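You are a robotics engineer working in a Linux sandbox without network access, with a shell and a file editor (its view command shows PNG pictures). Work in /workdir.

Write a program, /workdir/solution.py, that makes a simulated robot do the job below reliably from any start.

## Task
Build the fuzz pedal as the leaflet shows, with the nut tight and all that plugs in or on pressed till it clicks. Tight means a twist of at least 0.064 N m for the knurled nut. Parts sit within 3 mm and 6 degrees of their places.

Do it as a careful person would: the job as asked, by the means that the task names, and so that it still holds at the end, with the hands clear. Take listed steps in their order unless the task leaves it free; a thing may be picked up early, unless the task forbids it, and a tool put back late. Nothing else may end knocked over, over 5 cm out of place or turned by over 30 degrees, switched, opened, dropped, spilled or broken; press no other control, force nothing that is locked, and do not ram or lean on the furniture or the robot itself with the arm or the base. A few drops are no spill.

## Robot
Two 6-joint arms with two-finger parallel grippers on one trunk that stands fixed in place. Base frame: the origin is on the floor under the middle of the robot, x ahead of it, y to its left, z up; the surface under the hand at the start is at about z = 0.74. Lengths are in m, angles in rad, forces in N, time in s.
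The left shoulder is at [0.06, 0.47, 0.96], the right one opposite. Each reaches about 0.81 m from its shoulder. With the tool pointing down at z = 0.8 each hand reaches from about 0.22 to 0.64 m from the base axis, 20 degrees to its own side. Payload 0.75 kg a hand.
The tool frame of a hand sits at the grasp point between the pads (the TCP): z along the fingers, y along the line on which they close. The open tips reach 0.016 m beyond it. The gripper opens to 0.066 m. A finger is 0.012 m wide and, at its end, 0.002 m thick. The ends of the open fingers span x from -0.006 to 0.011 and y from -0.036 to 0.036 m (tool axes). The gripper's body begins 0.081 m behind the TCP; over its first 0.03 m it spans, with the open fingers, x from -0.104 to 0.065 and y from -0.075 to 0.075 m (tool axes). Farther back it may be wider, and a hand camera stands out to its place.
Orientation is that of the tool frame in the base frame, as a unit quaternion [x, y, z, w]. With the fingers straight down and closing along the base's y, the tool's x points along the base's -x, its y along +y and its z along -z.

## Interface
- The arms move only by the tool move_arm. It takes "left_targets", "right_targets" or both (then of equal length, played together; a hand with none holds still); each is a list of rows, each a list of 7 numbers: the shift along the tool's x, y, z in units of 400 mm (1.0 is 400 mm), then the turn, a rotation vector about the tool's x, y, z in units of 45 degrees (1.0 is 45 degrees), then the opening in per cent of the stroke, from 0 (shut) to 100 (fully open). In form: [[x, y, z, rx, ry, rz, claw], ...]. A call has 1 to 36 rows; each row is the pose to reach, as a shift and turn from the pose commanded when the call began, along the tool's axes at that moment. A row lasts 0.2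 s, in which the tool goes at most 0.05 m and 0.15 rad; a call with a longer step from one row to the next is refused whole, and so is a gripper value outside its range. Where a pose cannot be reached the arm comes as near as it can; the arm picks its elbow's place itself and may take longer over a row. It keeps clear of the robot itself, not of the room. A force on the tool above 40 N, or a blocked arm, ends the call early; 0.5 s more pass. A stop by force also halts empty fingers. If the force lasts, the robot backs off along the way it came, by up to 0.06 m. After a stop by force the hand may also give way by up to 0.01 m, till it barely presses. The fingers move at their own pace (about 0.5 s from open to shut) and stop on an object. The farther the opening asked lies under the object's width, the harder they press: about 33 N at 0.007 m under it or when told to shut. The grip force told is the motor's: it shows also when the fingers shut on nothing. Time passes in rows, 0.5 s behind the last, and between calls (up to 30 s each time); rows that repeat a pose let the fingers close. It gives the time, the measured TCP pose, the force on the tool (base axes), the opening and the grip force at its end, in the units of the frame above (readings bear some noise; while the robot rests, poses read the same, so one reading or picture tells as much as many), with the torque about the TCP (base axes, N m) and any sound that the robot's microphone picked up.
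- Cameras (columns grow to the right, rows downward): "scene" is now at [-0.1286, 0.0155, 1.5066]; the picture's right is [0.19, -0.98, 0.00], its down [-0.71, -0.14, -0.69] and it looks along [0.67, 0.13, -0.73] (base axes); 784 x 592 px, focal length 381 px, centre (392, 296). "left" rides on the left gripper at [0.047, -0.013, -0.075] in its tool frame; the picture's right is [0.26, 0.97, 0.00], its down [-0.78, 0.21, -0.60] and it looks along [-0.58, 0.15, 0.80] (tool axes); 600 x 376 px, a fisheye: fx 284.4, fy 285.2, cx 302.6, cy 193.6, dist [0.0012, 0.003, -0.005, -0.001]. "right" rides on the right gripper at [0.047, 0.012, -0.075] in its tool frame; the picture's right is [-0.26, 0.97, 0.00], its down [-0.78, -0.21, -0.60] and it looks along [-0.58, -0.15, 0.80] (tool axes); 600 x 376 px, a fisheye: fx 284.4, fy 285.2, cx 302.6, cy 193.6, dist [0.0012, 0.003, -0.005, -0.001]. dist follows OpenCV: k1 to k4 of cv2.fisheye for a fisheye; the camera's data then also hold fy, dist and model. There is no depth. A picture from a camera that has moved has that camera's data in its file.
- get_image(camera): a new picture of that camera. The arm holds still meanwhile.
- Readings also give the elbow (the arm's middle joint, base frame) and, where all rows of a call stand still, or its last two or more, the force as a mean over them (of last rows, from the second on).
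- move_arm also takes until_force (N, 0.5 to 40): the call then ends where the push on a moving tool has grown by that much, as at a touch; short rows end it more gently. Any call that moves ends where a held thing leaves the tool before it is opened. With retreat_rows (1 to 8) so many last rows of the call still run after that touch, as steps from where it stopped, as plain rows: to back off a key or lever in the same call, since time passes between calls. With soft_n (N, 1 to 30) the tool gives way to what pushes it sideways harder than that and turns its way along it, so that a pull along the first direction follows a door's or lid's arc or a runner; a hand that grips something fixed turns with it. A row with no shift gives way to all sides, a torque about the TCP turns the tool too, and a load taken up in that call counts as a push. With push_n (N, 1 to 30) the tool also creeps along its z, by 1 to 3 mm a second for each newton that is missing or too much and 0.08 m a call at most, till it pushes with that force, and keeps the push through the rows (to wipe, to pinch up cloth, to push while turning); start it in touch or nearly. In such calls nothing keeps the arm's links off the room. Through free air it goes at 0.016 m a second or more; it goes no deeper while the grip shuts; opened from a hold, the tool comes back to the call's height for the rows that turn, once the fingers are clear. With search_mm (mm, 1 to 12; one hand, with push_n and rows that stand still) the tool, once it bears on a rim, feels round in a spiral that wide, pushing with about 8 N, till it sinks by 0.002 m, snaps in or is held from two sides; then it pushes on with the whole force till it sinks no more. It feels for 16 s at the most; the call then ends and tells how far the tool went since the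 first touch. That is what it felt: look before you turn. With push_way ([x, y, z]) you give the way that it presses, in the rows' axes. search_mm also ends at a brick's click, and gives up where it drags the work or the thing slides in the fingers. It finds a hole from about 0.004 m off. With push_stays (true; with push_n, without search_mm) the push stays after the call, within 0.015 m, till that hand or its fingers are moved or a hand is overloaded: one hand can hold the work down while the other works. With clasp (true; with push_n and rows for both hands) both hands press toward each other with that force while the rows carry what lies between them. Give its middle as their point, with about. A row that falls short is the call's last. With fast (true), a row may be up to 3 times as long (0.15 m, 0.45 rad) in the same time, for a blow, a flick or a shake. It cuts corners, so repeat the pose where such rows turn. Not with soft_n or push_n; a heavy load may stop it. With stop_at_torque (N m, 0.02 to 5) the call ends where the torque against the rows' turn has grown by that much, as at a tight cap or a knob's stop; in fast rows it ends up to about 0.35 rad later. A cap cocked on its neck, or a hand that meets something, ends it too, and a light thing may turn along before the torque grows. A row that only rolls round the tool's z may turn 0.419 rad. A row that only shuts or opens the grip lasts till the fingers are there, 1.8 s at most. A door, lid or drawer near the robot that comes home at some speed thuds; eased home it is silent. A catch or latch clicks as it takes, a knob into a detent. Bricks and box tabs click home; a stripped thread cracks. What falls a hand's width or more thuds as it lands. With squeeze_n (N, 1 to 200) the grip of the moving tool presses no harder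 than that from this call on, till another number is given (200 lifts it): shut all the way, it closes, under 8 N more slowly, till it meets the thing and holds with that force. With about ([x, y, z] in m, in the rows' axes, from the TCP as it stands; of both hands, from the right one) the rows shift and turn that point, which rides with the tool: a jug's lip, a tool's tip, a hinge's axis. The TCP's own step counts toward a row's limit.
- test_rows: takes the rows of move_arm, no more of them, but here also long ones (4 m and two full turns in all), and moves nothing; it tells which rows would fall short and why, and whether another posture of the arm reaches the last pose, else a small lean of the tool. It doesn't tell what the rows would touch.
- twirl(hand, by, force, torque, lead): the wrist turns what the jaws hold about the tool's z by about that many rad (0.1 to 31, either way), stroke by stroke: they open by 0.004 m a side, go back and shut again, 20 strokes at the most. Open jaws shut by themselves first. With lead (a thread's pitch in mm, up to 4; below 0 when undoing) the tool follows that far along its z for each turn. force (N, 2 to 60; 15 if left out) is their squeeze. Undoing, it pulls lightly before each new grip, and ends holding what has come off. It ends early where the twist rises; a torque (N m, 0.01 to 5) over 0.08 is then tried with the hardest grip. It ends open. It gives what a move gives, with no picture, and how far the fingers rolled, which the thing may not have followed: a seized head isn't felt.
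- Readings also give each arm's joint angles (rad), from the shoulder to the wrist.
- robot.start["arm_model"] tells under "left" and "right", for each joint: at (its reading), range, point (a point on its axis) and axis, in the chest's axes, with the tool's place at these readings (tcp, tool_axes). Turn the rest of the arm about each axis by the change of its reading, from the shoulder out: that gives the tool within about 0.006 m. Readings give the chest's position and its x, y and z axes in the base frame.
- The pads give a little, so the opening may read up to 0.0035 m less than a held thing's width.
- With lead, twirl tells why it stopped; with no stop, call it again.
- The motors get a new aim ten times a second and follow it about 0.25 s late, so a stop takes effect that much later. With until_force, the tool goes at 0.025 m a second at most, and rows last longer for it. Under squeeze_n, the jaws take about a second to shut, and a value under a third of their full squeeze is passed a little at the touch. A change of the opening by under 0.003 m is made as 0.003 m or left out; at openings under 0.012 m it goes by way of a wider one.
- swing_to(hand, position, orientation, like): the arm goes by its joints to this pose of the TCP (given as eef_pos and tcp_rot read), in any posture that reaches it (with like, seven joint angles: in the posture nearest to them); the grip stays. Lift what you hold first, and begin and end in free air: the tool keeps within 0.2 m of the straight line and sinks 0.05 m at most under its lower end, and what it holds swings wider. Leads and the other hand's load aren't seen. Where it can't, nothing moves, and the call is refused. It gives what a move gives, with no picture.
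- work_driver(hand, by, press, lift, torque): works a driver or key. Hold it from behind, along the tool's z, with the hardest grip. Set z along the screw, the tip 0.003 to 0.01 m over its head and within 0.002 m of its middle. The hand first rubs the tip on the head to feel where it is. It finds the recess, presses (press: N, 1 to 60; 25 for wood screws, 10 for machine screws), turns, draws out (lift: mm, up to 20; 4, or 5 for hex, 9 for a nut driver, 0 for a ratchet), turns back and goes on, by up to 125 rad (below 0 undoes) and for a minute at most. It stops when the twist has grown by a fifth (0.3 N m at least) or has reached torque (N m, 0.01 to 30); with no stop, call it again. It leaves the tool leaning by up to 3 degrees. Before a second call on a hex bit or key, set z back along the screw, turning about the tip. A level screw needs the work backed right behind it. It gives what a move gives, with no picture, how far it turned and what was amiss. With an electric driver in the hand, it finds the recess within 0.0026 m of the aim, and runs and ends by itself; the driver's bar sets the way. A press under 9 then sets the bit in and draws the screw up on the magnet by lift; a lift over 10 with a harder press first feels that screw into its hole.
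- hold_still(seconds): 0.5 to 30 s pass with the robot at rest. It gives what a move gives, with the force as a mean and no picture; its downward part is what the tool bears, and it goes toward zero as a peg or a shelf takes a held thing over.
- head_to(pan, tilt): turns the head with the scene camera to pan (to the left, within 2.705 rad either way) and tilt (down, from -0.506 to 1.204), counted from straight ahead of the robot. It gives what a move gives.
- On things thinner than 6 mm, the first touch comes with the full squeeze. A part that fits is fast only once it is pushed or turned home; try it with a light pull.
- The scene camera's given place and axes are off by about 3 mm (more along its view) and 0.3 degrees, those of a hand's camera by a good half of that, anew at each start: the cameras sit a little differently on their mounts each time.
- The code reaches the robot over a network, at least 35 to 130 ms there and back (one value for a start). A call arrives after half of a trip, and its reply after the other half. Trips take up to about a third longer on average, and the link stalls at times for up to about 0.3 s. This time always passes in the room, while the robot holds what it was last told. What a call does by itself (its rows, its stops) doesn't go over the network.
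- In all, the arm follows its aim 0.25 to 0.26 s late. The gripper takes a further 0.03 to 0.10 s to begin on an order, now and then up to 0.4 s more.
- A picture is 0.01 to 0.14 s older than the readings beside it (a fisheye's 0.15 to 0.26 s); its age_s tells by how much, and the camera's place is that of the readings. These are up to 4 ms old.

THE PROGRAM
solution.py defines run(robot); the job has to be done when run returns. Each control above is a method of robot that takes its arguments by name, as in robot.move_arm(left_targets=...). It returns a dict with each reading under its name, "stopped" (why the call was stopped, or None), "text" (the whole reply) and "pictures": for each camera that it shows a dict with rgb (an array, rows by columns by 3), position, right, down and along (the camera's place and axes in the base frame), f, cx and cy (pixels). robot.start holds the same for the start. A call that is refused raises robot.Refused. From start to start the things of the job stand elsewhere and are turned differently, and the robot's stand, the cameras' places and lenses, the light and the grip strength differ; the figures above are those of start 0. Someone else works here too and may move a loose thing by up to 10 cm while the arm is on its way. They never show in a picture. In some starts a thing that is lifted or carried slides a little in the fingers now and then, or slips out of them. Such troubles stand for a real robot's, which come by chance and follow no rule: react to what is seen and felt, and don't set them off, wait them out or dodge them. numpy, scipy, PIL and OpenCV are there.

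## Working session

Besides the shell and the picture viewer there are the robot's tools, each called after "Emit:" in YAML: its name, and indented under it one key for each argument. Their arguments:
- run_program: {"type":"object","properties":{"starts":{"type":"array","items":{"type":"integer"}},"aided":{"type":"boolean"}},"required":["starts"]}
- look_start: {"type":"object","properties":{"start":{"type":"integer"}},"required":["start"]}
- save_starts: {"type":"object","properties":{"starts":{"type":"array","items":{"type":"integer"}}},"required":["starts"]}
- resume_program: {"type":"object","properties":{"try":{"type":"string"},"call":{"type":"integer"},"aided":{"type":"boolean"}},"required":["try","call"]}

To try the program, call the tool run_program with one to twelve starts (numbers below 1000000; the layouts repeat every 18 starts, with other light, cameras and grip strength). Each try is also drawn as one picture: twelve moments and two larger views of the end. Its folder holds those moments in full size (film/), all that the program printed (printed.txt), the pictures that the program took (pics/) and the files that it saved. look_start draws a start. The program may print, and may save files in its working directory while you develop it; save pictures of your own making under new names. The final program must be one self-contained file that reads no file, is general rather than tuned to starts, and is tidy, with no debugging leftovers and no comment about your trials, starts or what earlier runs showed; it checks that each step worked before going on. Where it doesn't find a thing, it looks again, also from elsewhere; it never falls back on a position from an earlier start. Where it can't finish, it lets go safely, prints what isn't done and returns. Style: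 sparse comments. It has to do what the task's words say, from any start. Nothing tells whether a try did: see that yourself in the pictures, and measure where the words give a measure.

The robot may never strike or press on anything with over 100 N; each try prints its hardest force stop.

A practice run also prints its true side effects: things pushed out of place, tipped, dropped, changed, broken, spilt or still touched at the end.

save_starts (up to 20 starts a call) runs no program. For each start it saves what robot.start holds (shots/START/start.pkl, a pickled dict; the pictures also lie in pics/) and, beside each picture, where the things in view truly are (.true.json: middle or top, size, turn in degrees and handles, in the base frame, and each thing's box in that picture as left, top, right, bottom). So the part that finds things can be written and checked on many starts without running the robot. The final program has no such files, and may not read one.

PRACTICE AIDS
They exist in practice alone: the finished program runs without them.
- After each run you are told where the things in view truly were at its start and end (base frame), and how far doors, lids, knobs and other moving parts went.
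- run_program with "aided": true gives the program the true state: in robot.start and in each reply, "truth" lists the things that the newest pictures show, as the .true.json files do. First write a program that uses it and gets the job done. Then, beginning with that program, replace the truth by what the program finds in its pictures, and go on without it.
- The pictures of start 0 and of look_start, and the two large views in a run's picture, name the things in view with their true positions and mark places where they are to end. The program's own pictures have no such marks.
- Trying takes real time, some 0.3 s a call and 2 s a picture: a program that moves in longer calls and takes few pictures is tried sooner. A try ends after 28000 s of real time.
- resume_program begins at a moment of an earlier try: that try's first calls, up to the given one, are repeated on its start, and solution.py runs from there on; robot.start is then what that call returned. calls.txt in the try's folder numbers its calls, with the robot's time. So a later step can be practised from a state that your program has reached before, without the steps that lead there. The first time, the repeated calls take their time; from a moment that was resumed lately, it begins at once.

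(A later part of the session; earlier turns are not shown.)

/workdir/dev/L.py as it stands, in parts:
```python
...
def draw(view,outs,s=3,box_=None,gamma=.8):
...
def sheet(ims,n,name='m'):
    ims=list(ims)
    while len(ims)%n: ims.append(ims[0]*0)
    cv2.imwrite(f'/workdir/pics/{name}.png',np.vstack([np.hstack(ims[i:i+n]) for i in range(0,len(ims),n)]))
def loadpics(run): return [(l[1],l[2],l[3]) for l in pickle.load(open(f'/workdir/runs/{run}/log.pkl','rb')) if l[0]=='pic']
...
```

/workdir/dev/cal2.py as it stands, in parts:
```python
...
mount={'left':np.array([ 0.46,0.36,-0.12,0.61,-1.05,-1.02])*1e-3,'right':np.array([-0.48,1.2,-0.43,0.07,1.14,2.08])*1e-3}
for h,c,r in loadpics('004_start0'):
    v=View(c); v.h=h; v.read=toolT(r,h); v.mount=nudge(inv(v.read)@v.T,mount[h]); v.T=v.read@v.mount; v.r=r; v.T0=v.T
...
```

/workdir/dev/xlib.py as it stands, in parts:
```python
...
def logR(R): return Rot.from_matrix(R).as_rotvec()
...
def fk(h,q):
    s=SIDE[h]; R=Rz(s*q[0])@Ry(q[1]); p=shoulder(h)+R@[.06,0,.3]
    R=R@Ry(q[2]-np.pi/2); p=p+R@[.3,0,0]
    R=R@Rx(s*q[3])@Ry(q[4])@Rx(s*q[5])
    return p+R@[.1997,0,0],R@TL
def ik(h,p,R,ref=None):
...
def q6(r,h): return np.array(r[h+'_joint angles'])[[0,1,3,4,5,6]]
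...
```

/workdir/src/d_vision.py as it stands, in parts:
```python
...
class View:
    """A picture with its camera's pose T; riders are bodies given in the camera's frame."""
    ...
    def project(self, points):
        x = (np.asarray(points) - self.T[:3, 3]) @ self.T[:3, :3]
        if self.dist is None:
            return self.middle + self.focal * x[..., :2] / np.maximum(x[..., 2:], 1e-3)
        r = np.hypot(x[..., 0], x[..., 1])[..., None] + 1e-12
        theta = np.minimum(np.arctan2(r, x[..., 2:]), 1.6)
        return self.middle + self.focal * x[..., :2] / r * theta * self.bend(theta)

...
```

View /workdir/pics/m.png

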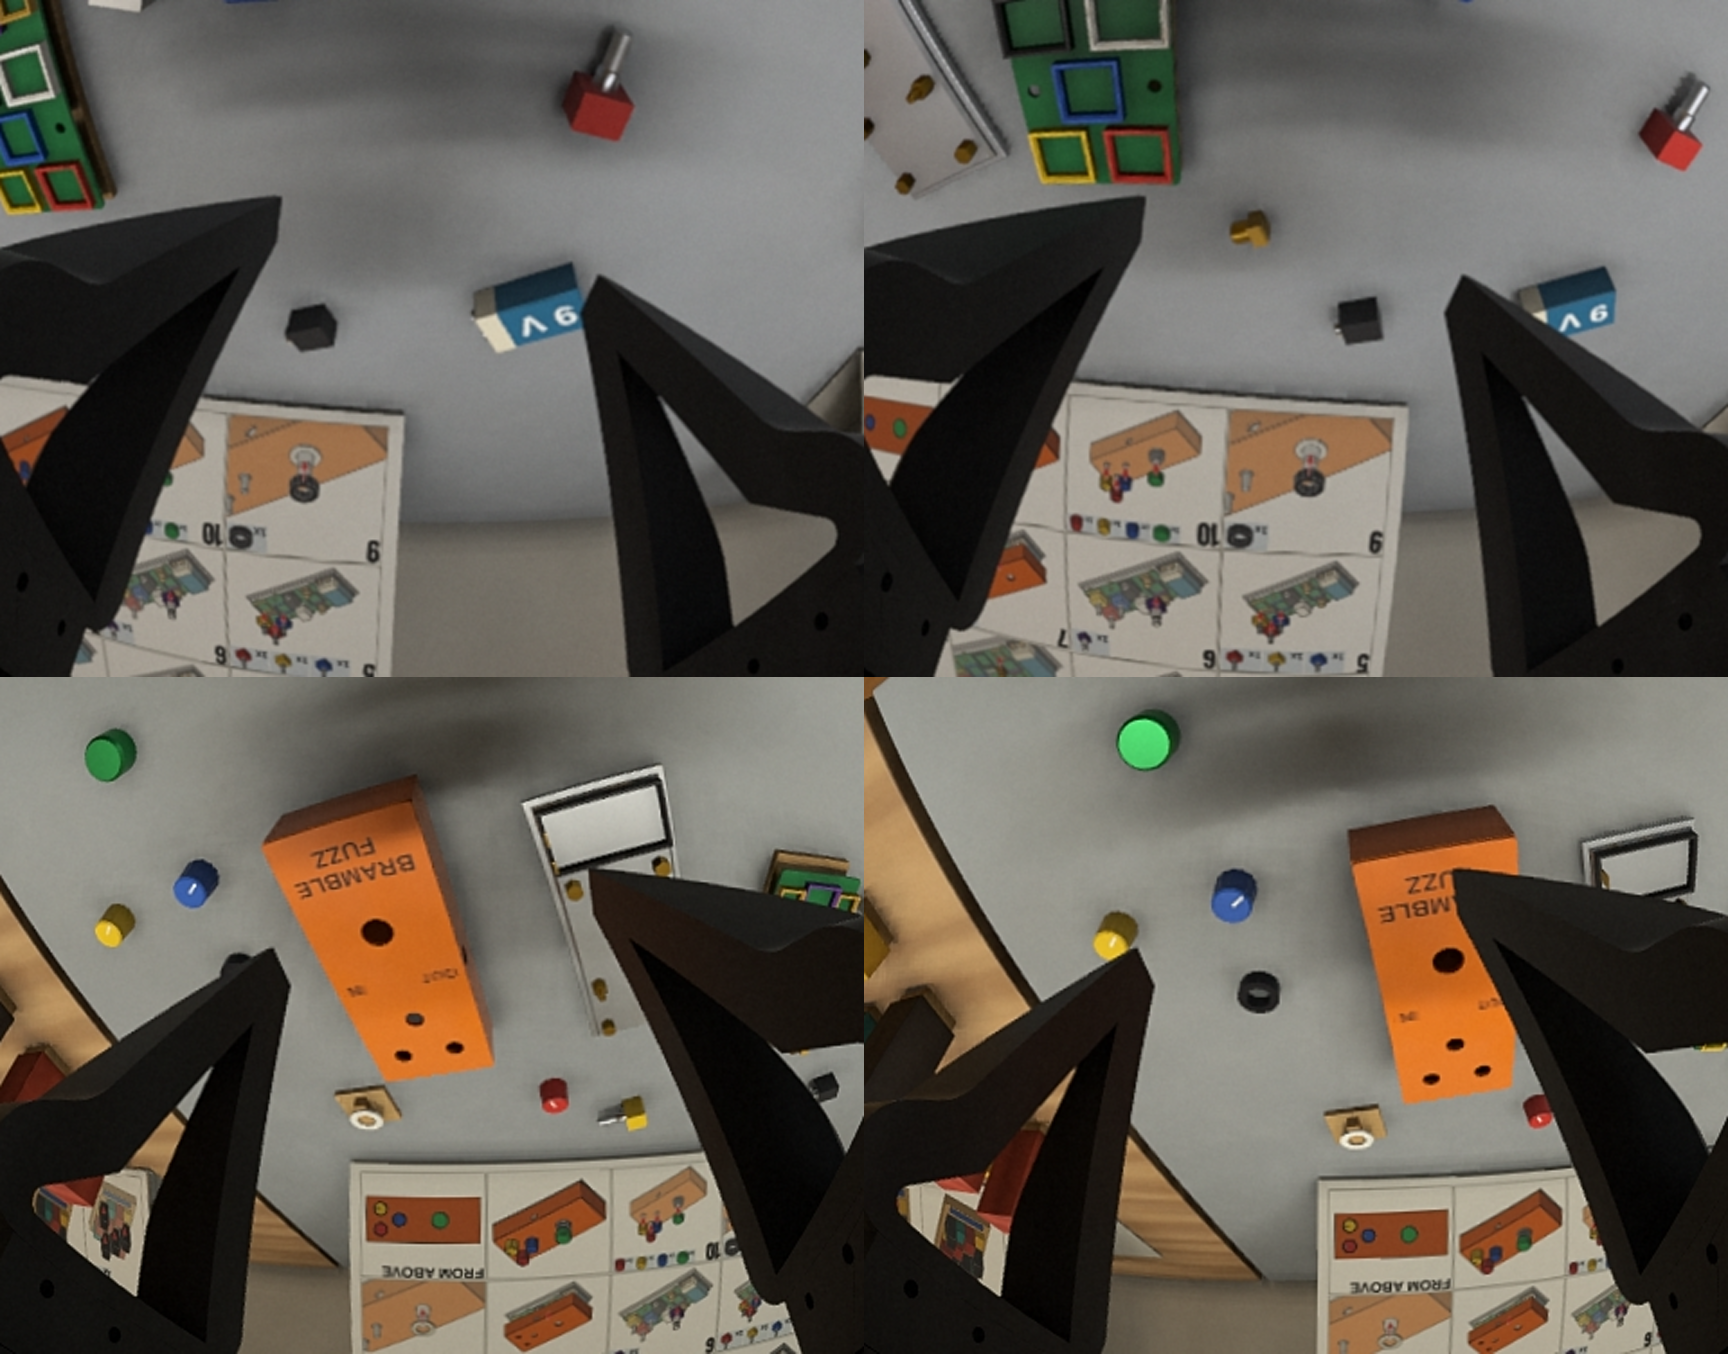

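```bash
cd /workdir; python3 - <<'E'
import cv2,numpy as np
a=cv2.imread('runs/002_start0/pics/026_right.png')[268:345,250:470]
b=cv2.imread('runs/002_start0/pics/028_right.png')[275:352,305:525]
ims=[cv2.resize(i[::-1,::-1],None,fx=7,fy=7,interpolation=cv2.INTER_CUBIC) for i in (a,b)]
cv2.imwrite('pics/m.png',np.vstack(ims))
E
```

```text
(no output)
```

View /workdir/pics/m.png

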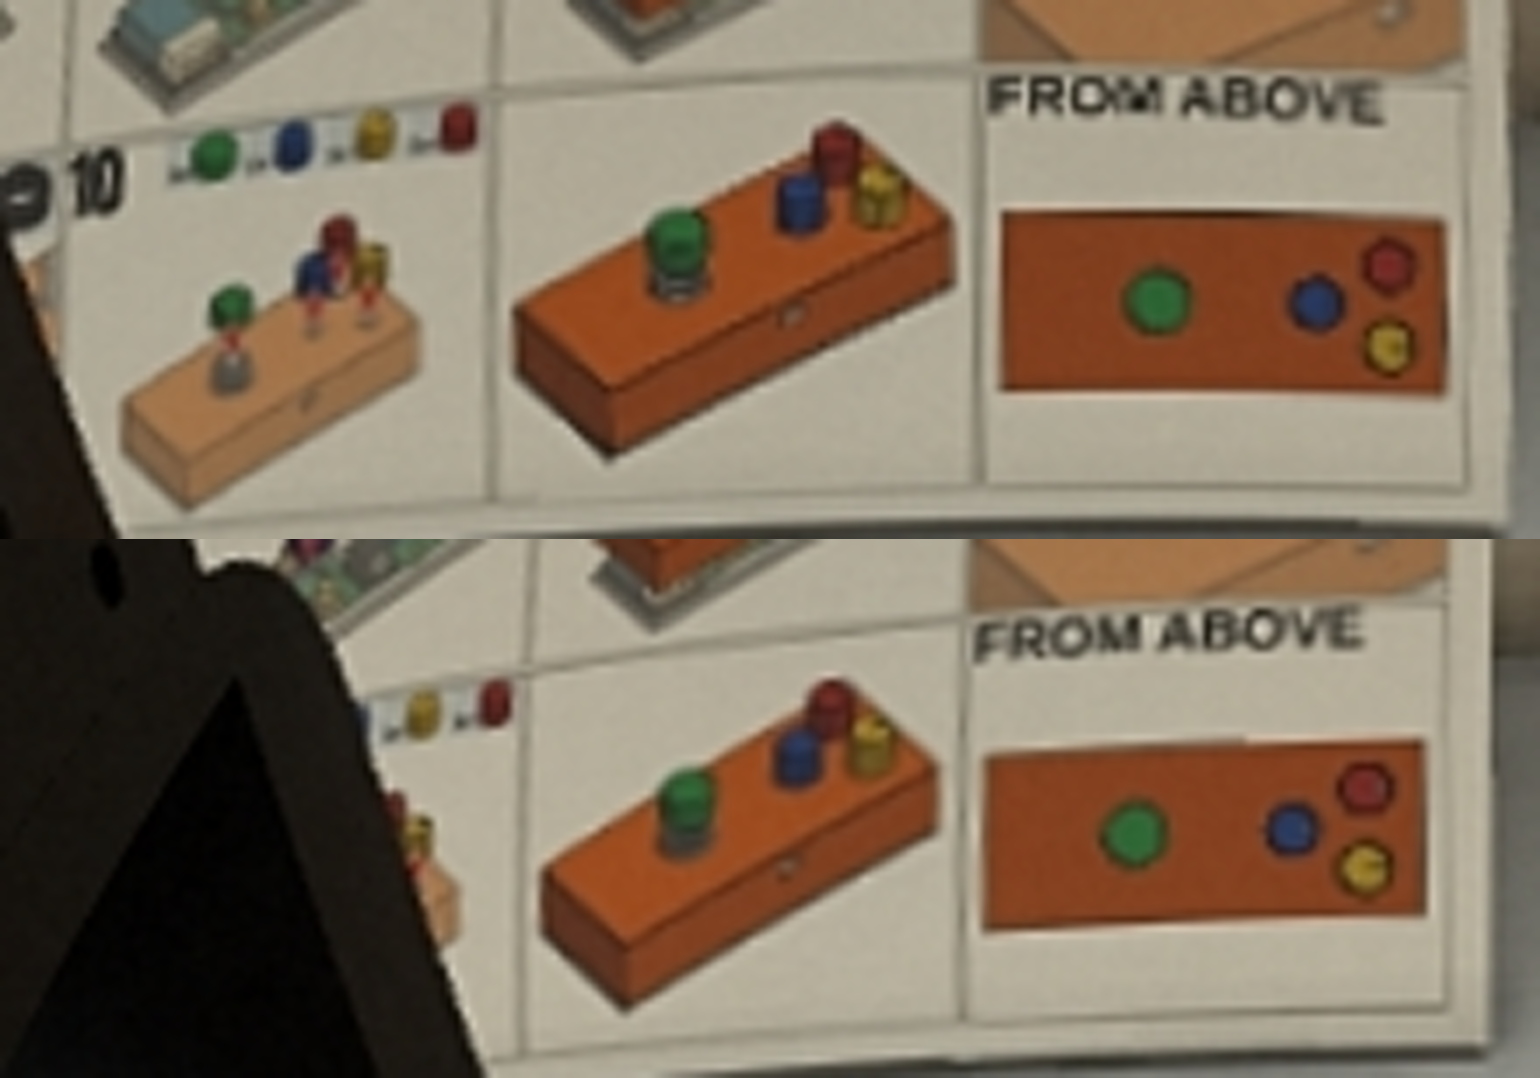

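```bash
cd /workdir; cat > dev/lay.py <<'E'
import json,glob,numpy as np
def truth(n):
    T={}
    for c in('scene','left','right'):
        for t in json.load(open(f'/workdir/shots/{n}/pics/000_{c}.true.json'))['things']:
            T[(t['name'],tuple(t['centre']))]=t
    return list(T.values())
if __name__=='__main__':
    import cv2
    ims=[]
    col={'red':(0,0,255),'yellow':(0,200,230),'blue':(255,60,0),'white':(200,200,200),'black':(0,0,0),'cover':(0,120,255),'base':(120,120,120),'board':(0,110,0),'battery':(160,120,0),'transistor':(30,110,150),'foot':(160,0,120),'nut':(60,60,60),'washer':(220,170,220),'topper':(0,220,0)}
    for n in range(18):
        im=np.full((290,440,3),255,'u1'); P=lambda p:(220-p[1]*500,(0.76-p[0])*500)
        for s in(-1,1): cv2.circle(im,tuple(int(v) for v in P((.06,.47*s))),int(.595*500),(220,220,220),1)
        T=truth(n)
        for t in T:
            c=[v for k,v in col.items() if k in t['name']][0]
            w,l=t['size'][:2]
            if t['tilt']>45: w=t['size'][2]
            a=np.radians(t['yaw']); R=np.array([[np.cos(a),-np.sin(a)],[np.sin(a),np.cos(a)]])
            pts=np.array([[-1,-1],[1,-1],[1,1],[-1,1]])*[w/2,l/2]@R.T+t['centre'][:2]
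            cv2.fillPoly(im,[np.int32([P(p) for p in pts])],c)
            if l>.1: cv2.circle(im,tuple(int(v) for v in P(R@[0,l/2-.01]+t['centre'][:2])),3,(255,255,255),-1)
        cv2.putText(im,f'{n} ({len(T)})',(3,15),0,.5,(0,0,0)); cv2.rectangle(im,(0,0),(439,289),(0,0,0))
        ims.append(im)
    ims+=[ims[0]*0]*2
    cv2.imwrite('/workdir/pics/m.png',np.vstack([np.hstack(ims[i:i+4]) for i in range(0,20,4)]))
E
python3 dev/lay.py
```

```text
(no output)
```

View /workdir/pics/m.png

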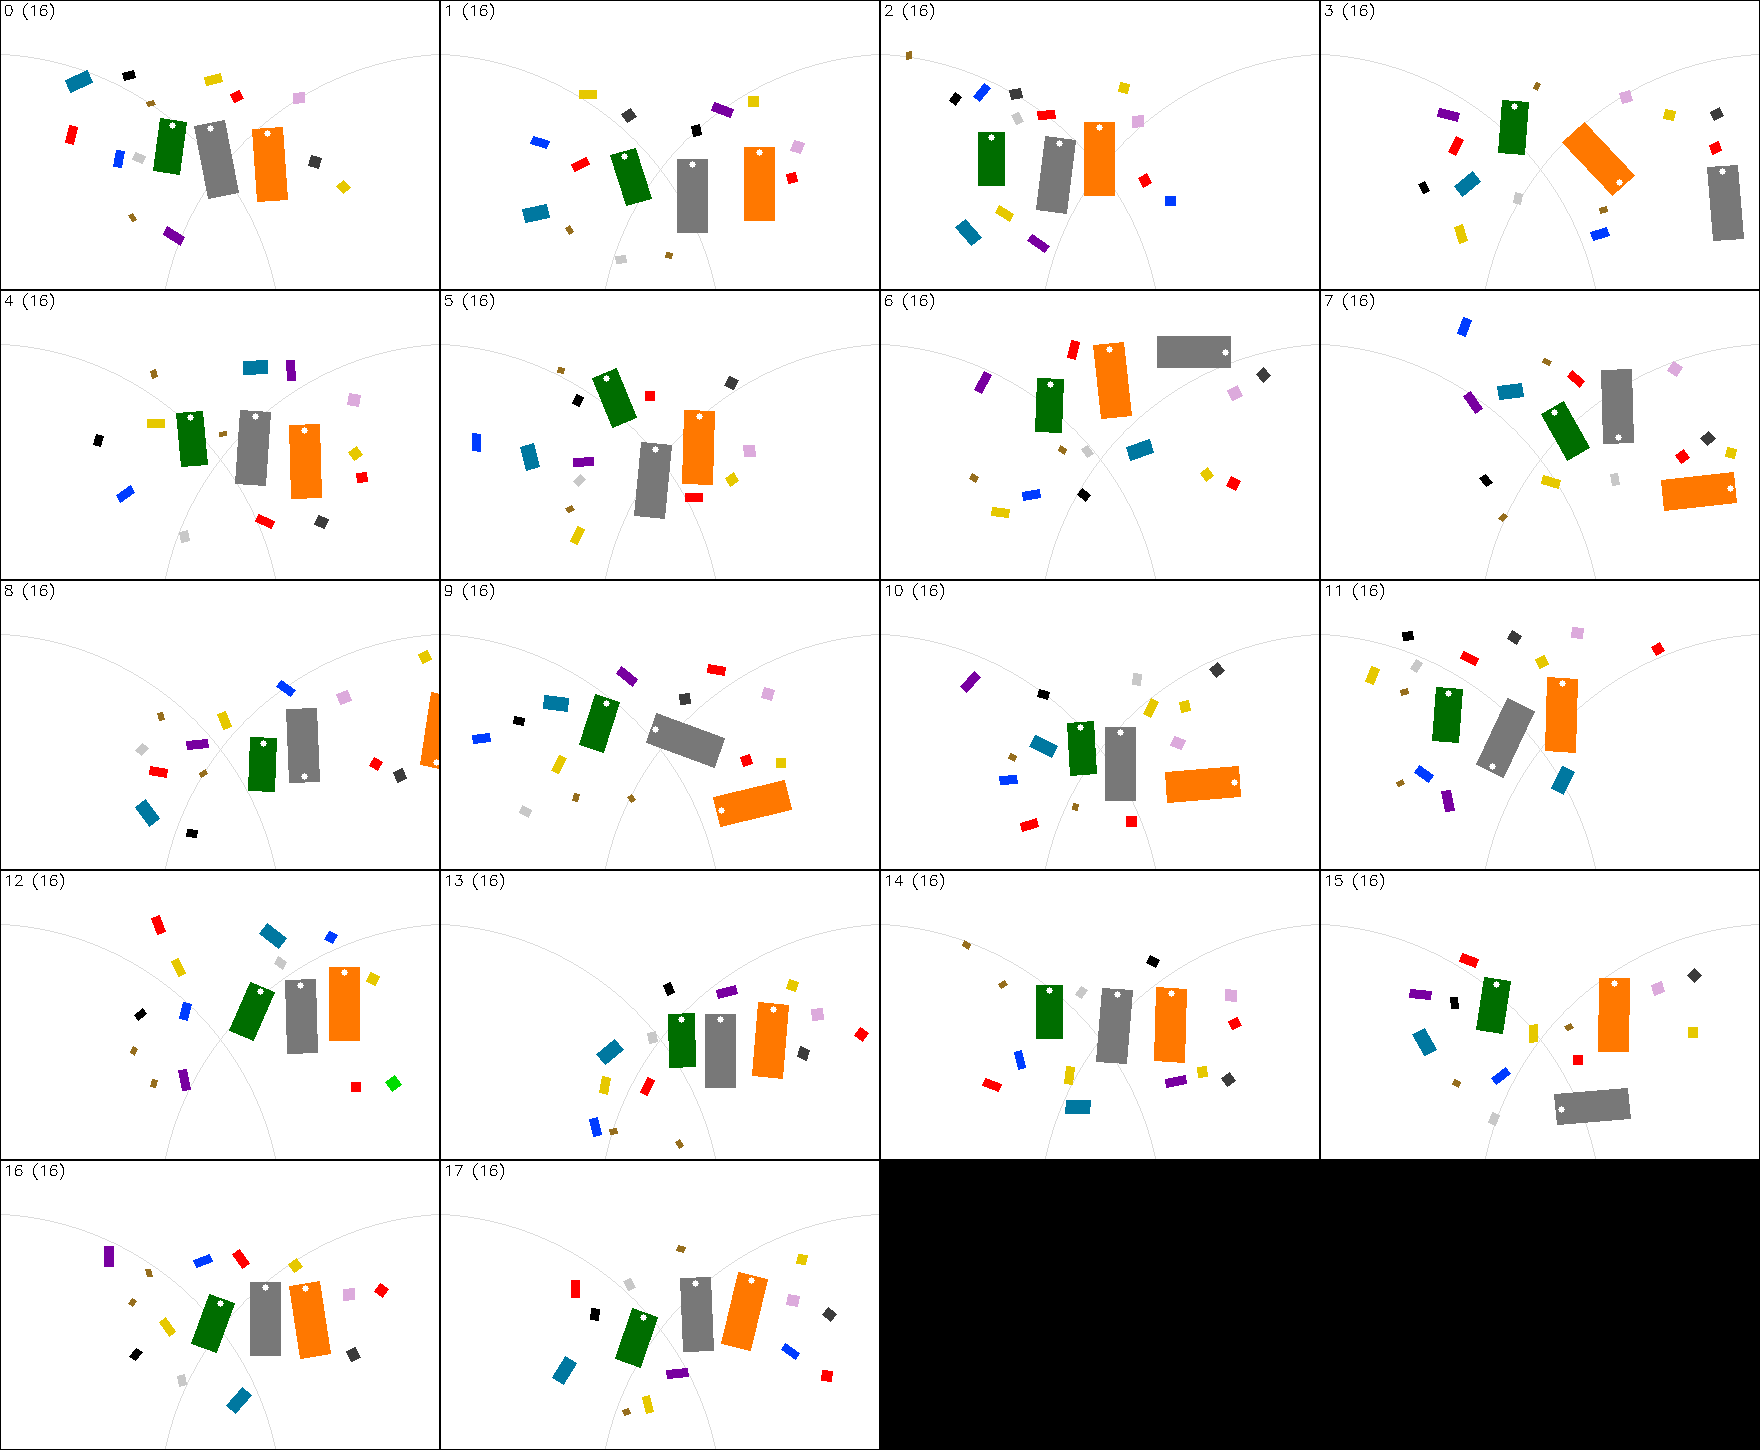

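```bash
cd /workdir; export OMP_NUM_THREADS=1; cat dev/cal.py dev/cal2.py dev/ba.py; python3 - <<'E'
import sys; sys.path.insert(0,'dev')
from L import *
P=loadpics('004_start0')
ims=[]
for i,(c,p,r) in enumerate(P):
    v=View(p); uv=v.project(p['P'])
    im=draw(v,[],2,(uv,250,220)); cv2.putText(im,str(i),(2,14),0,.5,(255,255,255)); ims.append(im)
sheet(ims,8)
E
```

```text
exec(open('/workdir/dev/L.py').read())
M=build(PAR)
things={}
for c in('scene','left','right'):
    for t in json.load(open(f'shots/0/pics/000_{c}.true.json'))['things']: things[tuple(t['centre'])]=t
B=[]
for i,t in enumerate(things.values()):
    n,T=truthT(t,M); b=Body(n+str(i),M[n],T); b.kind=n; B.append(b)
V=[]
mount={'left':np.array([ 0.46,0.36,-0.12,0.61,-1.05,-1.02])*1e-3,'right':np.array([-0.48,1.2,-0.43,0.07,1.14,2.08])*1e-3}
for h,c,r in loadpics('004_start0'):
    v=View(c); v.h=h; v.read=toolT(r,h); v.mount=nudge(inv(v.read)@v.T,mount[h]); v.T=v.read@v.mount; v.r=r; v.T0=v.T
    v.riders=[Body(s,FING[s],inv(v.mount)@pose([0,s*r[h+'_finger_gap']/2,0])) for s in(-1,1)]
    med=np.median(v.raw[20:120,200:400].reshape(-1,3),0); v.balance=np.float32(med.mean()/med) if np.ptp(med)<20 else v.balance
    V.append(v)
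v=View(pickle.load(open('shots/0/start.pkl','rb'))['pictures']['right'])
for n,uv in(('cap',(231,43)),('blue knob',(257,91))):
    p=v.on_level(np.array(uv),.75); p[2]=.74; b=Body(n,M[n],pose(p)); b.kind=n; B.append(b); print(n,p*1000)
for i,v in enumerate(V):
    near=[b for b in B[:16] if np.linalg.norm(b.centre-v.T[:3,3])<.32]
    outs=[o for o in (Outline(v,b,B) for b in near) if len(o.uv)>5]
    s=best_shift(outs,20); v.T=v.T@pose(R=rot([s[1]/284,-s[0]/284,0]))
    f=Fit(B).free(v,6,3).see([v],near).solve((8,6,4,3,2))
    print(i,s,round(f.support(),2),offset(v.T,v.T0)*([1000]*3+[57.3]*3))
pickle.dump(([(b.name,b.kind,b.T) for b in B],[v.T for v in V]),open('dev/cal0.pkl','wb'))
exec(open('/workdir/dev/L.py').read())
M=build(PAR)
things={}
for c in('scene','left','right'):
    for t in json.load(open(f'shots/0/pics/000_{c}.true.json'))['things']: things[tuple(t['centre'])]=t
B=[]
for i,t in enumerate(things.values()):
    n,T=truthT(t,M); b=Body(n+str(i),M[n],T); b.kind=n; B.append(b)
V=[]
mount={'left':np.array([ 0.46,0.36,-0.12,0.61,-1.05,-1.02])*1e-3,'right':np.array([-0.48,1.2,-0.43,0.07,1.14,2.08])*1e-3}
for h,c,r in loadpics('004_start0'):
    v=View(c); v.h=h; v.read=toolT(r,h); v.mount=nudge(inv(v.read)@v.T,mount[h]); v.T=v.read@v.mount; v.r=r; v.T0=v.T
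    v.riders=[Body(s,FING[s],inv(v.mount)@pose([0,s*r[h+'_finger_gap']/2,0])) for s in(-1,1)]
    med=np.median(v.raw[20:120,200:400].reshape(-1,3),0); v.balance=np.float32(med.mean()/med) if np.ptp(med)<20 else v.balance
    V.append(v)
v=View(pickle.load(open('shots/0/start.pkl','rb'))['pictures']['right'])
for n,uv in(('cap',(231,43)),('blue knob',(257,91))):
    p=v.on_level(np.array(uv),.75); p[2]=.74; b=Body(n,M[n],pose(p)); b.kind=n; B.append(b); print(n,p*1000)

exec(open('dev/ba.py').read())
b0,v0=pickle.load(open('dev/cal0.pkl','rb'))
for v,T in zip(V,v0): v.T=T
outs=ba(V,B,PAR,[6,6,5,5,4,4,4,3,3,3,3,2.5,2.5,2,2,2,2,1.5,1.5,1.5,1.5,1.5],fixed=('c_w','c_l'))
pickle.dump(([(b.name,b.kind,b.T) for b in B],[v.T for v in V],PAR),open('dev/cal1.pkl','wb'))
sheet([draw(V[i],outs,3,((300,190),900,800)) for i in(3,26,33,29)],2)
def ba(V,B,PAR,reaches,fixed=(),rng=.3,sig=1.5,P0=None,bsig=lambda b:[.003,.003,.0003]+[.003 if abs(b.T[2,2])>.9 else .1]*2+[.1]):
    keys=[k for k in PAR if k not in fixed]; n=len(keys); P0=P0 or dict(PAR)
    for b in B:
        if not hasattr(b,'T0'): b.T0=b.T
    for reach in reaches:
        M=build(PAR); dV={k:[] for k in M}
        for j,k in enumerate(keys):
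            M2=build({**PAR,k:PAR[k]+.01})
            for m in M:
                d=(M2[m].points-M[m].points)/.01
                if np.abs(d).max()>1e-9: dV[m].append((j,d))
        for b in B: b.model=M[b.kind]
        N=n+6*len(B)+6*len(V); H=np.zeros((N,N)); g=np.zeros(N); outs=[]
        for iv,v in enumerate(V):
            Bv=[b for b in B if getattr(b,'views',None) is None or v in b.views]
            for b in Bv:
                ib=B.index(b)
                if np.linalg.norm(b.centre-v.T[:3,3])>rng: continue
                o=Outline(v,b,Bv)
                if len(o.uv)<6: continue
                o.match(reach); outs.append(o)
                w,sl,_=o.slopes(); e=b.model.edges[o.edge]; sb=sl@b.T[:3,:3]
                cols=[((d[e[:,0]]*(1-o.share[:,None])+d[e[:,1]]*o.share[:,None])*sb).sum(1) for j,d in dV[b.kind]]
                J=np.c_[np.array(cols).T.reshape(len(w),-1),sl,np.cross(w-b.T[:3,3],sl),-sl,-np.cross(w-v.T[:3,3],sl)]
                ix=np.r_[[j for j,d in dV[b.kind]],n+6*ib+np.arange(6),n+6*len(B)+6*iv+np.arange(6)].astype(int)
                W=o.trust*o.quality/(1+(o.miss/reach*1.3)**2)**2/.5**2
                H[np.ix_(ix,ix)]+=(J.T*W)@J; g[ix]+=J.T@(W*o.miss)
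        s=np.r_[[sig]*n,np.concatenate([bsig(b) for b in B]),([.005]*3+[.04]*3)*len(V)]
        x=np.r_[[PAR[k]-P0[k] for k in keys],np.concatenate([offset(b.T,b.T0) for b in B]),np.concatenate([offset(v.T,v.T0) for v in V])]
        H+=np.diag(1/s**2)
        st=np.linalg.solve(H,g-x/s**2)*(1.3 if reach<2.5 else 1)
        for j,k in enumerate(keys): PAR[k]+=st[j]
        for i,o in enumerate(B+V): o.T=nudge(o.T,st[n+6*i:n+6*i+6])
        print(reach,round(sum(o.support()*o.trust.sum() for o in outs)/sum(o.trust.sum() for o in outs),3),end='; ',flush=True)
    sd=np.sqrt(np.diag(np.linalg.inv(H)))
    print(); print(', '.join(f'{k}={PAR[k]:.2f}'+('' if sd[j]<.15 else f'(+-{sd[j]:.1f})') for j,k in enumerate(keys)))
    return outs
```

View /workdir/pics/m.png

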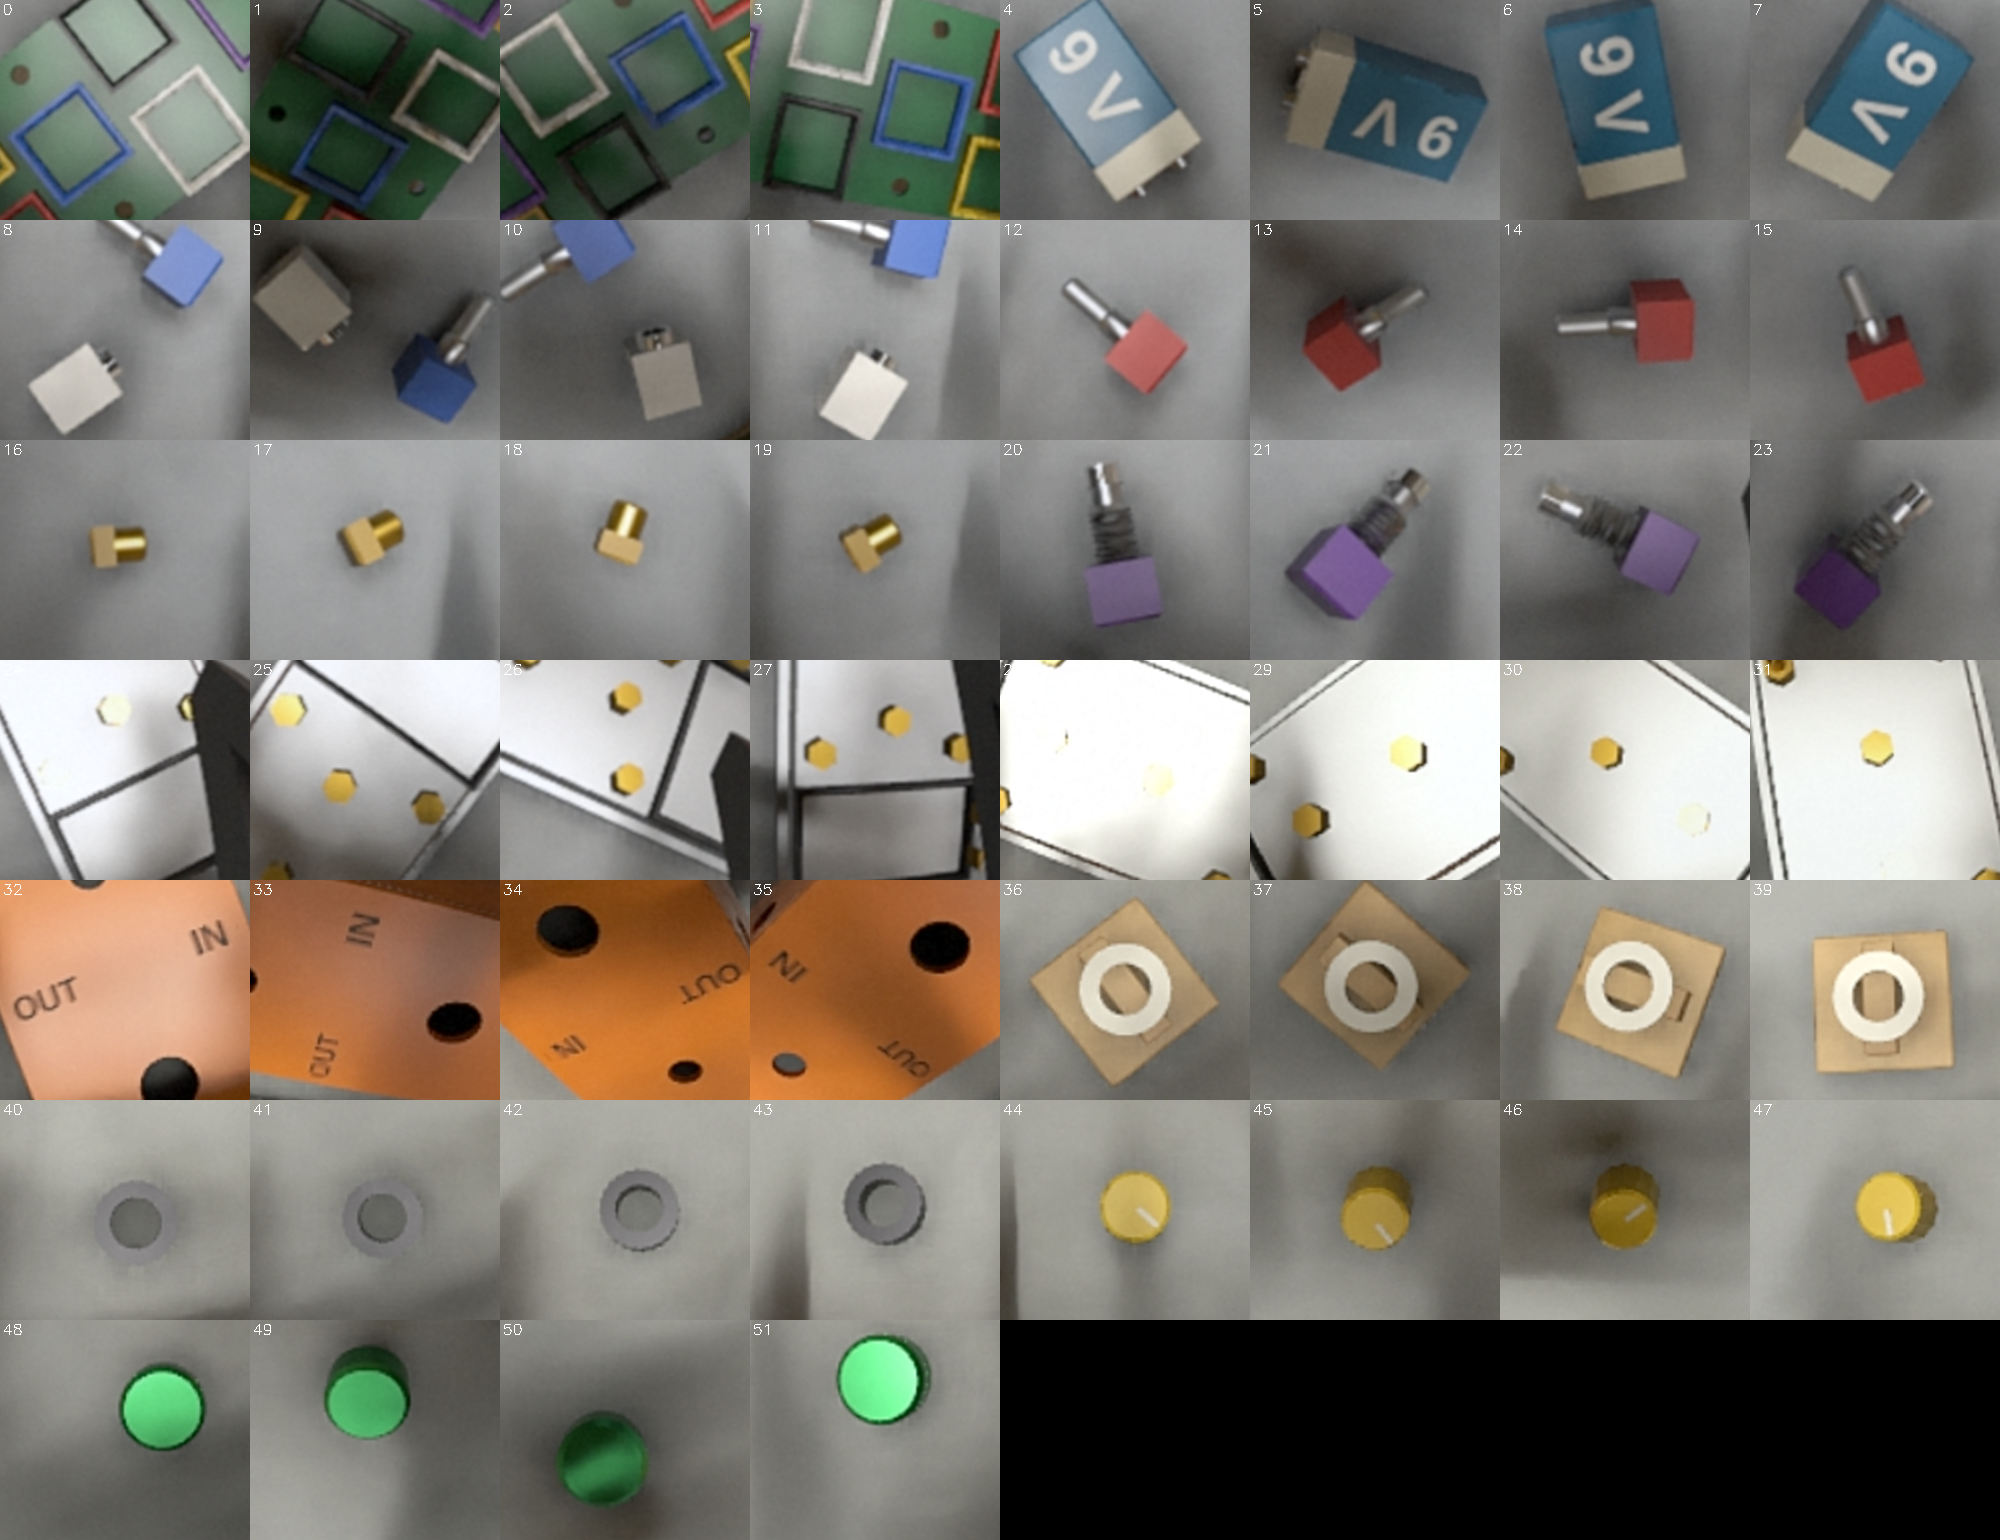

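```bash
cd /workdir; export OMP_NUM_THREADS=1; cat > dev/sag.py <<'E'
import sys; sys.path.insert(0,'/workdir/dev')
from xlib import *
np.set_printoptions(precision=2,suppress=True,linewidth=200)
def jac(h,q):
    p,R=fk(h,q); J=[]
    for j in range(6):
        d=np.zeros(6); d[j]=1e-6; p2,R2=fk(h,q+d); J.append(np.r_[p2-p,logR(R2@R.T)]/1e-6)
    return np.array(J).T
rows=[]
for run in('004_start0','006_start0','007_start0','005_start0'):
    prev={}
    for l in pickle.load(open(f'/workdir/runs/{run}/log.pkl','rb')):
        if l[0]!='move_arm': continue
        r=l[2]
        if r['stopped'] or 'out of reach' in r['text'] or 'push_n' in l[1] or 'until_force' in l[1]: break
        for h in('left','right'):
            if h+'_targets' not in l[1]: continue
            ref=q6(r,h); q=ik(h,np.array(r[h+'_eef_pos']),Rot.from_quat(r[h+'_tcp_rot']).as_matrix(),ref); c=ik(h,*l[3][h],ref)
            if c is None or q is None: continue
            tau=jac(h,q).T@np.r_[r[h+'_ft_force'],r[h+'_moment']]
            if h in prev: rows.append((run,h,q,c,q-prev[h],tau))
            prev[h]=q
import matplotlib; matplotlib.use('Agg'); import matplotlib.pyplot as plt
E
python3 -c "import matplotlib" 2>&1; sed -i '$d' dev/sag.py; cat >> dev/sag.py <<'E'
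Q=np.array([r[2] for r in rows]); E=np.array([r[2]-r[3] for r in rows]); DQ=np.array([r[4] for r in rows]); TAU=np.array([r[5] for r in rows]); RUN=np.array([r[0] for r in rows]); H=np.array([r[1] for r in rows])
print(len(rows))
r1=.06*np.cos(Q[:,1])+.3*np.sin(Q[:,1]); r2=np.sin(Q[:,1]+Q[:,2])
for j in range(6):
  for h in('left','right'):
    m=(np.abs(DQ[:,j])>.03)&(RUN=='004_start0')&(H==h)
    A=np.c_[np.sign(DQ[:,j]),np.ones(len(Q)),r1,r2][m]
    c=np.linalg.lstsq(A,E[m,j]*1000,rcond=None)[0]; res=E[m,j]*1000-A@c
    c2=np.linalg.lstsq(A[:,:2],E[m,j]*1000,rcond=None)[0]; res2=E[m,j]*1000-A[:,:2]@c2
    print(j,h,m.sum(),c,'rms',res.std().round(2),'mad',np.median(abs(res)).round(2),'|',c2,res2.std().round(2),np.median(abs(res2)).round(2))
  for run in('004_start0','006_start0'):
    m=RUN==run; c=np.polyfit(E[m,j],TAU[m,j],1); print('   kp',run,c,(TAU[m,j]-np.polyval(c,E[m,j])).std().round(3))
E
python3 dev/sag.py
```

```text
Traceback (most recent call last):
  File "<string>", line 1, in <module>
    import matplotlib
ModuleNotFoundError: No module named 'matplotlib'
773
0 left 16 [ -3.58   4.26 -42.16   6.11] rms 2.8 mad 2.2 | [-3.44 -0.18] 3.25 2.44
0 right 0 [0. 0. 0. 0.] rms nan mad nan | [0. 0.] nan nan
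   kp 004_start0 [17.08 -0.04] 0.4
   kp 006_start0 [25.95 -0.05] 0.27
1 left 39 [-14.77 -27.01 121.1   11.18] rms 4.98 mad 2.11 | [-12.88  12.09] 7.33 5.43
1 right 0 [0. 0. 0. 0.] rms nan mad nan | [0. 0.] nan nan
   kp 004_start0 [-19.77   0.41] 0.45
   kp 006_start0 [98.93 -0.72] 1.002
2 left 44 [  -9.52   31.3  -167.54   -1.88] rms 8.57 mad 5.04 | [ -6.79 -10.44] 10.8 5.44
2 right 0 [0. 0. 0. 0.] rms nan mad nan | [0. 0.] nan nan
   kp 004_start0 [60.05  0.54] 1.351
   kp 006_start0 [37.28  0.28] 0.715
3 left 21 [ -2.42 -23.82 -30.23  40.15] rms 4.25 mad 3.21 | [-2.21  5.86] 5.25 3.66
3 right 0 [0. 0. 0. 0.] rms nan mad nan | [0. 0.] nan nan
   kp 004_start0 [-1.7   0.02] 0.115
   kp 006_start0 [ 2.32 -0.01] 0.099
4 left 20 [ -5.8  -22.23  85.26   9.87] rms 3.52 mad 2.89 | [-4.37  6.54] 5.46 3.76
4 right 0 [0. 0. 0. 0.] rms nan mad nan | [0. 0.] nan nan
   kp 004_start0 [-35.09   0.11] 1.192
   kp 006_start0 [83.52 -0.32] 0.407
5 left 21 [ -5.34   7.38 -29.48  -2.03] rms 5.26 mad 3.7 | [-5.59 -1.27] 5.46 4.09
5 right 0 [0. 0. 0. 0.] rms nan mad nan | [0. 0.] nan nan
   kp 004_start0 [3.85 0.  ] 0.03
   kp 006_start0 [3.88 0.  ] 0.033
numpy/_core/_methods.py:222: RuntimeWarning: Degrees of freedom <= 0 for slice
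  ret = _var(a, axis=axis, dtype=dtype, out=out, ddof=ddof,
numpy/_core/_methods.py:180: RuntimeWarning: invalid value encountered in divide
  arrmean = um.true_divide(arrmean, div, out=arrmean,
numpy/_core/_methods.py:214: RuntimeWarning: invalid value encountered in scalar divide
  ret = ret.dtype.type(ret / rcount)
numpy/_core/fromnumeric.py:3860: RuntimeWarning: Mean of empty slice.
  return _methods._mean(a, axis=axis, dtype=dtype,
numpy/_core/_methods.py:144: RuntimeWarning: invalid value encountered in scalar divide
  ret = ret.dtype.type(ret / rcount)
```

```bash
cd /workdir; export OMP_NUM_THREADS=1; python3 - <<'E'
import pickle,numpy as np
np.set_printoptions(precision=4,suppress=True,linewidth=200)
for n in (0,5,11):
    d=pickle.load(open(f'shots/{n}/start.pkl','rb'))
    print([k for k in d]) if n==0 else None
    print(d['chest position'],d['chest axes'],d['left_eef_pos'],d['right_eef_pos'],d['head pan, tilt'])
    for h in('left','right'):
        c=d['pictures'][h]; print({k:v for k,v in c.items() if k in('f','fy','cx','cy','dist')})
d=pickle.load(open(f'shots/0/start.pkl','rb'))
print(d['arm_model']['left'])
l=pickle.load(open('runs/007_start0/log.pkl','rb'))
print(l[5][2])
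E
```

```text
['stopped', 'text', 'time_s', 'left_eef_pos', 'left_tcp_rot', 'left_ft_force', 'left_moment', 'left_finger_gap', 'left_grip_force', 'left_joint angles', 'left_elbow', 'right_eef_pos', 'right_tcp_rot', 'right_ft_force', 'right_moment', 'right_finger_gap', 'right_grip_force', 'right_joint angles', 'right_elbow', 'chest position', 'chest axes', 'head pan, tilt', 'pictures', 'arm_model']
[0.0, -0.0, 0.9601] [[1.0, 0.0004, 0.0], [-0.0004, 1.0, 0.0], [0.0, 0.0, 1.0]] [0.3146, 0.163, 1.042] [0.3383, -0.0993, 1.034] [0.195, 0.817]
{'f': 284.4, 'cx': 302.6, 'cy': 193.6, 'fy': 285.2, 'dist': array([ 0.0012,  0.003 , -0.005 , -0.001 ])}
{'f': 284.4, 'cx': 302.6, 'cy': 193.6, 'fy': 285.2, 'dist': array([ 0.0012,  0.003 , -0.005 , -0.001 ])}
[-0.0001, 0.0001, 0.9598] [[1.0, 0.0004, 0.0], [-0.0004, 1.0, 0.0], [0.0, 0.0, 1.0]] [0.3403, 0.2441, 1.0627] [0.3396, -0.0937, 0.9789] [0.105, 0.895]
{'f': 284.4, 'cx': 302.6, 'cy': 193.6, 'fy': 285.2, 'dist': array([ 0.0012,  0.003 , -0.005 , -0.001 ])}
{'f': 284.4, 'cx': 302.6, 'cy': 193.6, 'fy': 285.2, 'dist': array([ 0.0012,  0.003 , -0.005 , -0.001 ])}
[0.0001, 0.0001, 0.96] [[1.0, 0.0, 0.0], [0.0, 1.0, 0.0], [0.0, 0.0, 1.0]] [0.3914, 0.2493, 1.0048] [0.2831, -0.0557, 1.0613] [0.03, 0.796]
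{'f': 284.4, 'cx': 302.6, 'cy': 193.6, 'fy': 285.2, 'dist': array([ 0.0012,  0.003 , -0.005 , -0.001 ])}
{'f': 284.4, 'cx': 302.6, 'cy': 193.6, 'fy': 285.2, 'dist': array([ 0.0012,  0.003 , -0.005 , -0.001 ])}
{'at': [0.87877, 0.148, 0.0, 1.44304, 0.00035, 1.57219, 0.87616], 'range': [[-3.05433, 3.05433], [-1.81514, 1.22173], [0.0, 0.0], [0.03491, 3.10669], [-3.05433, 3.05433], [-1.8326, 2.19911], [-3.05433, 3.05433]], 'point': [[0.06, 0.47, -0.048], [0.06, 0.47, 0.0], [0.06, 0.47, 0.0], [0.1258, 0.3906, 0.2879], [0.2534, 0.2366, 0.2839], [0.3172, 0.1596, 0.2818], [0.3157, 0.1614, 0.1771]], 'axis': [[0.0, 0.0, -1.0], [0.77, 0.6381, 0.0], [0.0, 0.0, 0.0], [0.77, 0.6381, 0.0], [-0.638, 0.7698, 0.0203], [0.77, 0.6381, -0.0003], [0.0141, -0.0164, 0.9998]], 'slides': [False, False, False, False, False, False, False], 'tcp': [0.3145, 0.1629, 0.0821], 'tool_axes': [[-0.9999, 0.0018, 0.0133], [0.002, 0.9999, 0.0164], [-0.0133, 0.0164, -0.9998]]}
{'stopped': None, 'text': 'time_s: 7.5\nleft_eef_pos: [0.3509, 0.0326, 0.8147]\nleft_tcp_rot: [-0.001, 1.0, 0.004, -0.002]\nleft_ft_force: [-3.1, 4.0, 0.2]\nleft_mean force: [-2.28, 3.63, 0.6]\nleft_moment: [0.01, 0.0, -0.05]\nleft_finger_gap: 0.066\nleft_grip_force: 0.0\nleft_joint angles: [0.984, 0.771, 0.0, 1.208, -0.002, 1.171, 0.986]\nleft_elbow: [0.199, 0.2599, 1.1338]\nright_eef_pos: [0.3384, -0.0994, 1.0341]\nright_tcp_rot: [-0.003, 1.0, -0.009, -0.008]\nright_ft_force: [-1.8, -0.7, -1.4]\nright_mean force: [-0.45, -0.13, -0.2]\nright_moment: [-0.01, -0.05, -0.01]\nright_finger_gap: 0.066\nright_grip_force: 0.1\nright_joint angles: [0.925, 0.387, 0.0, 1.121, 0.002, 1.656, 0.92]\nright_elbow: [0.161, -0.3349, 1.2151]\nchest position: [0.0, -0.0, 0.9601]\nchest axes: [[1.0, 0.0, 0.0], [0.0, 1.0, 0.0], [0.0, 0.0, 1.0]]\nhead pan, tilt: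 [0.195, 0.817]', 'time_s': 7.5, 'left_eef_pos': [0.3509, 0.0326, 0.8147], 'left_tcp_rot': [-0.001, 1.0, 0.004, -0.002], 'left_ft_force': [-3.1, 4.0, 0.2], 'left_mean force': [-2.28, 3.63, 0.6], 'left_moment': [0.01, 0.0, -0.05], 'left_finger_gap': 0.066, 'left_grip_force': 0.0, 'left_joint angles': [0.984, 0.771, 0.0, 1.208, -0.002, 1.171, 0.986], 'left_elbow': [0.199, 0.2599, 1.1338], 'right_eef_pos': [0.3384, -0.0994, 1.0341], 'right_tcp_rot': [-0.003, 1.0, -0.009, -0.008], 'right_ft_force': [-1.8, -0.7, -1.4], 'right_mean force': [-0.45, -0.13, -0.2], 'right_moment': [-0.01, -0.05, -0.01], 'right_finger_gap': 0.066, 'right_grip_force': 0.1, 'right_joint angles': [0.925, 0.387, 0.0, 1.121, 0.002, 1.656, 0.92], 'right_elbow': [0.161, -0.3349, 1.2151], 'chest position': [0.0, -0.0, 0.9601], 'chest axes': [[1.0, 0.0, 0.0], [0.0, 1.0, 0.0], [0.0, 0.0, 1.0]], 'head pan, tilt': [0.195, 0.817]}
```

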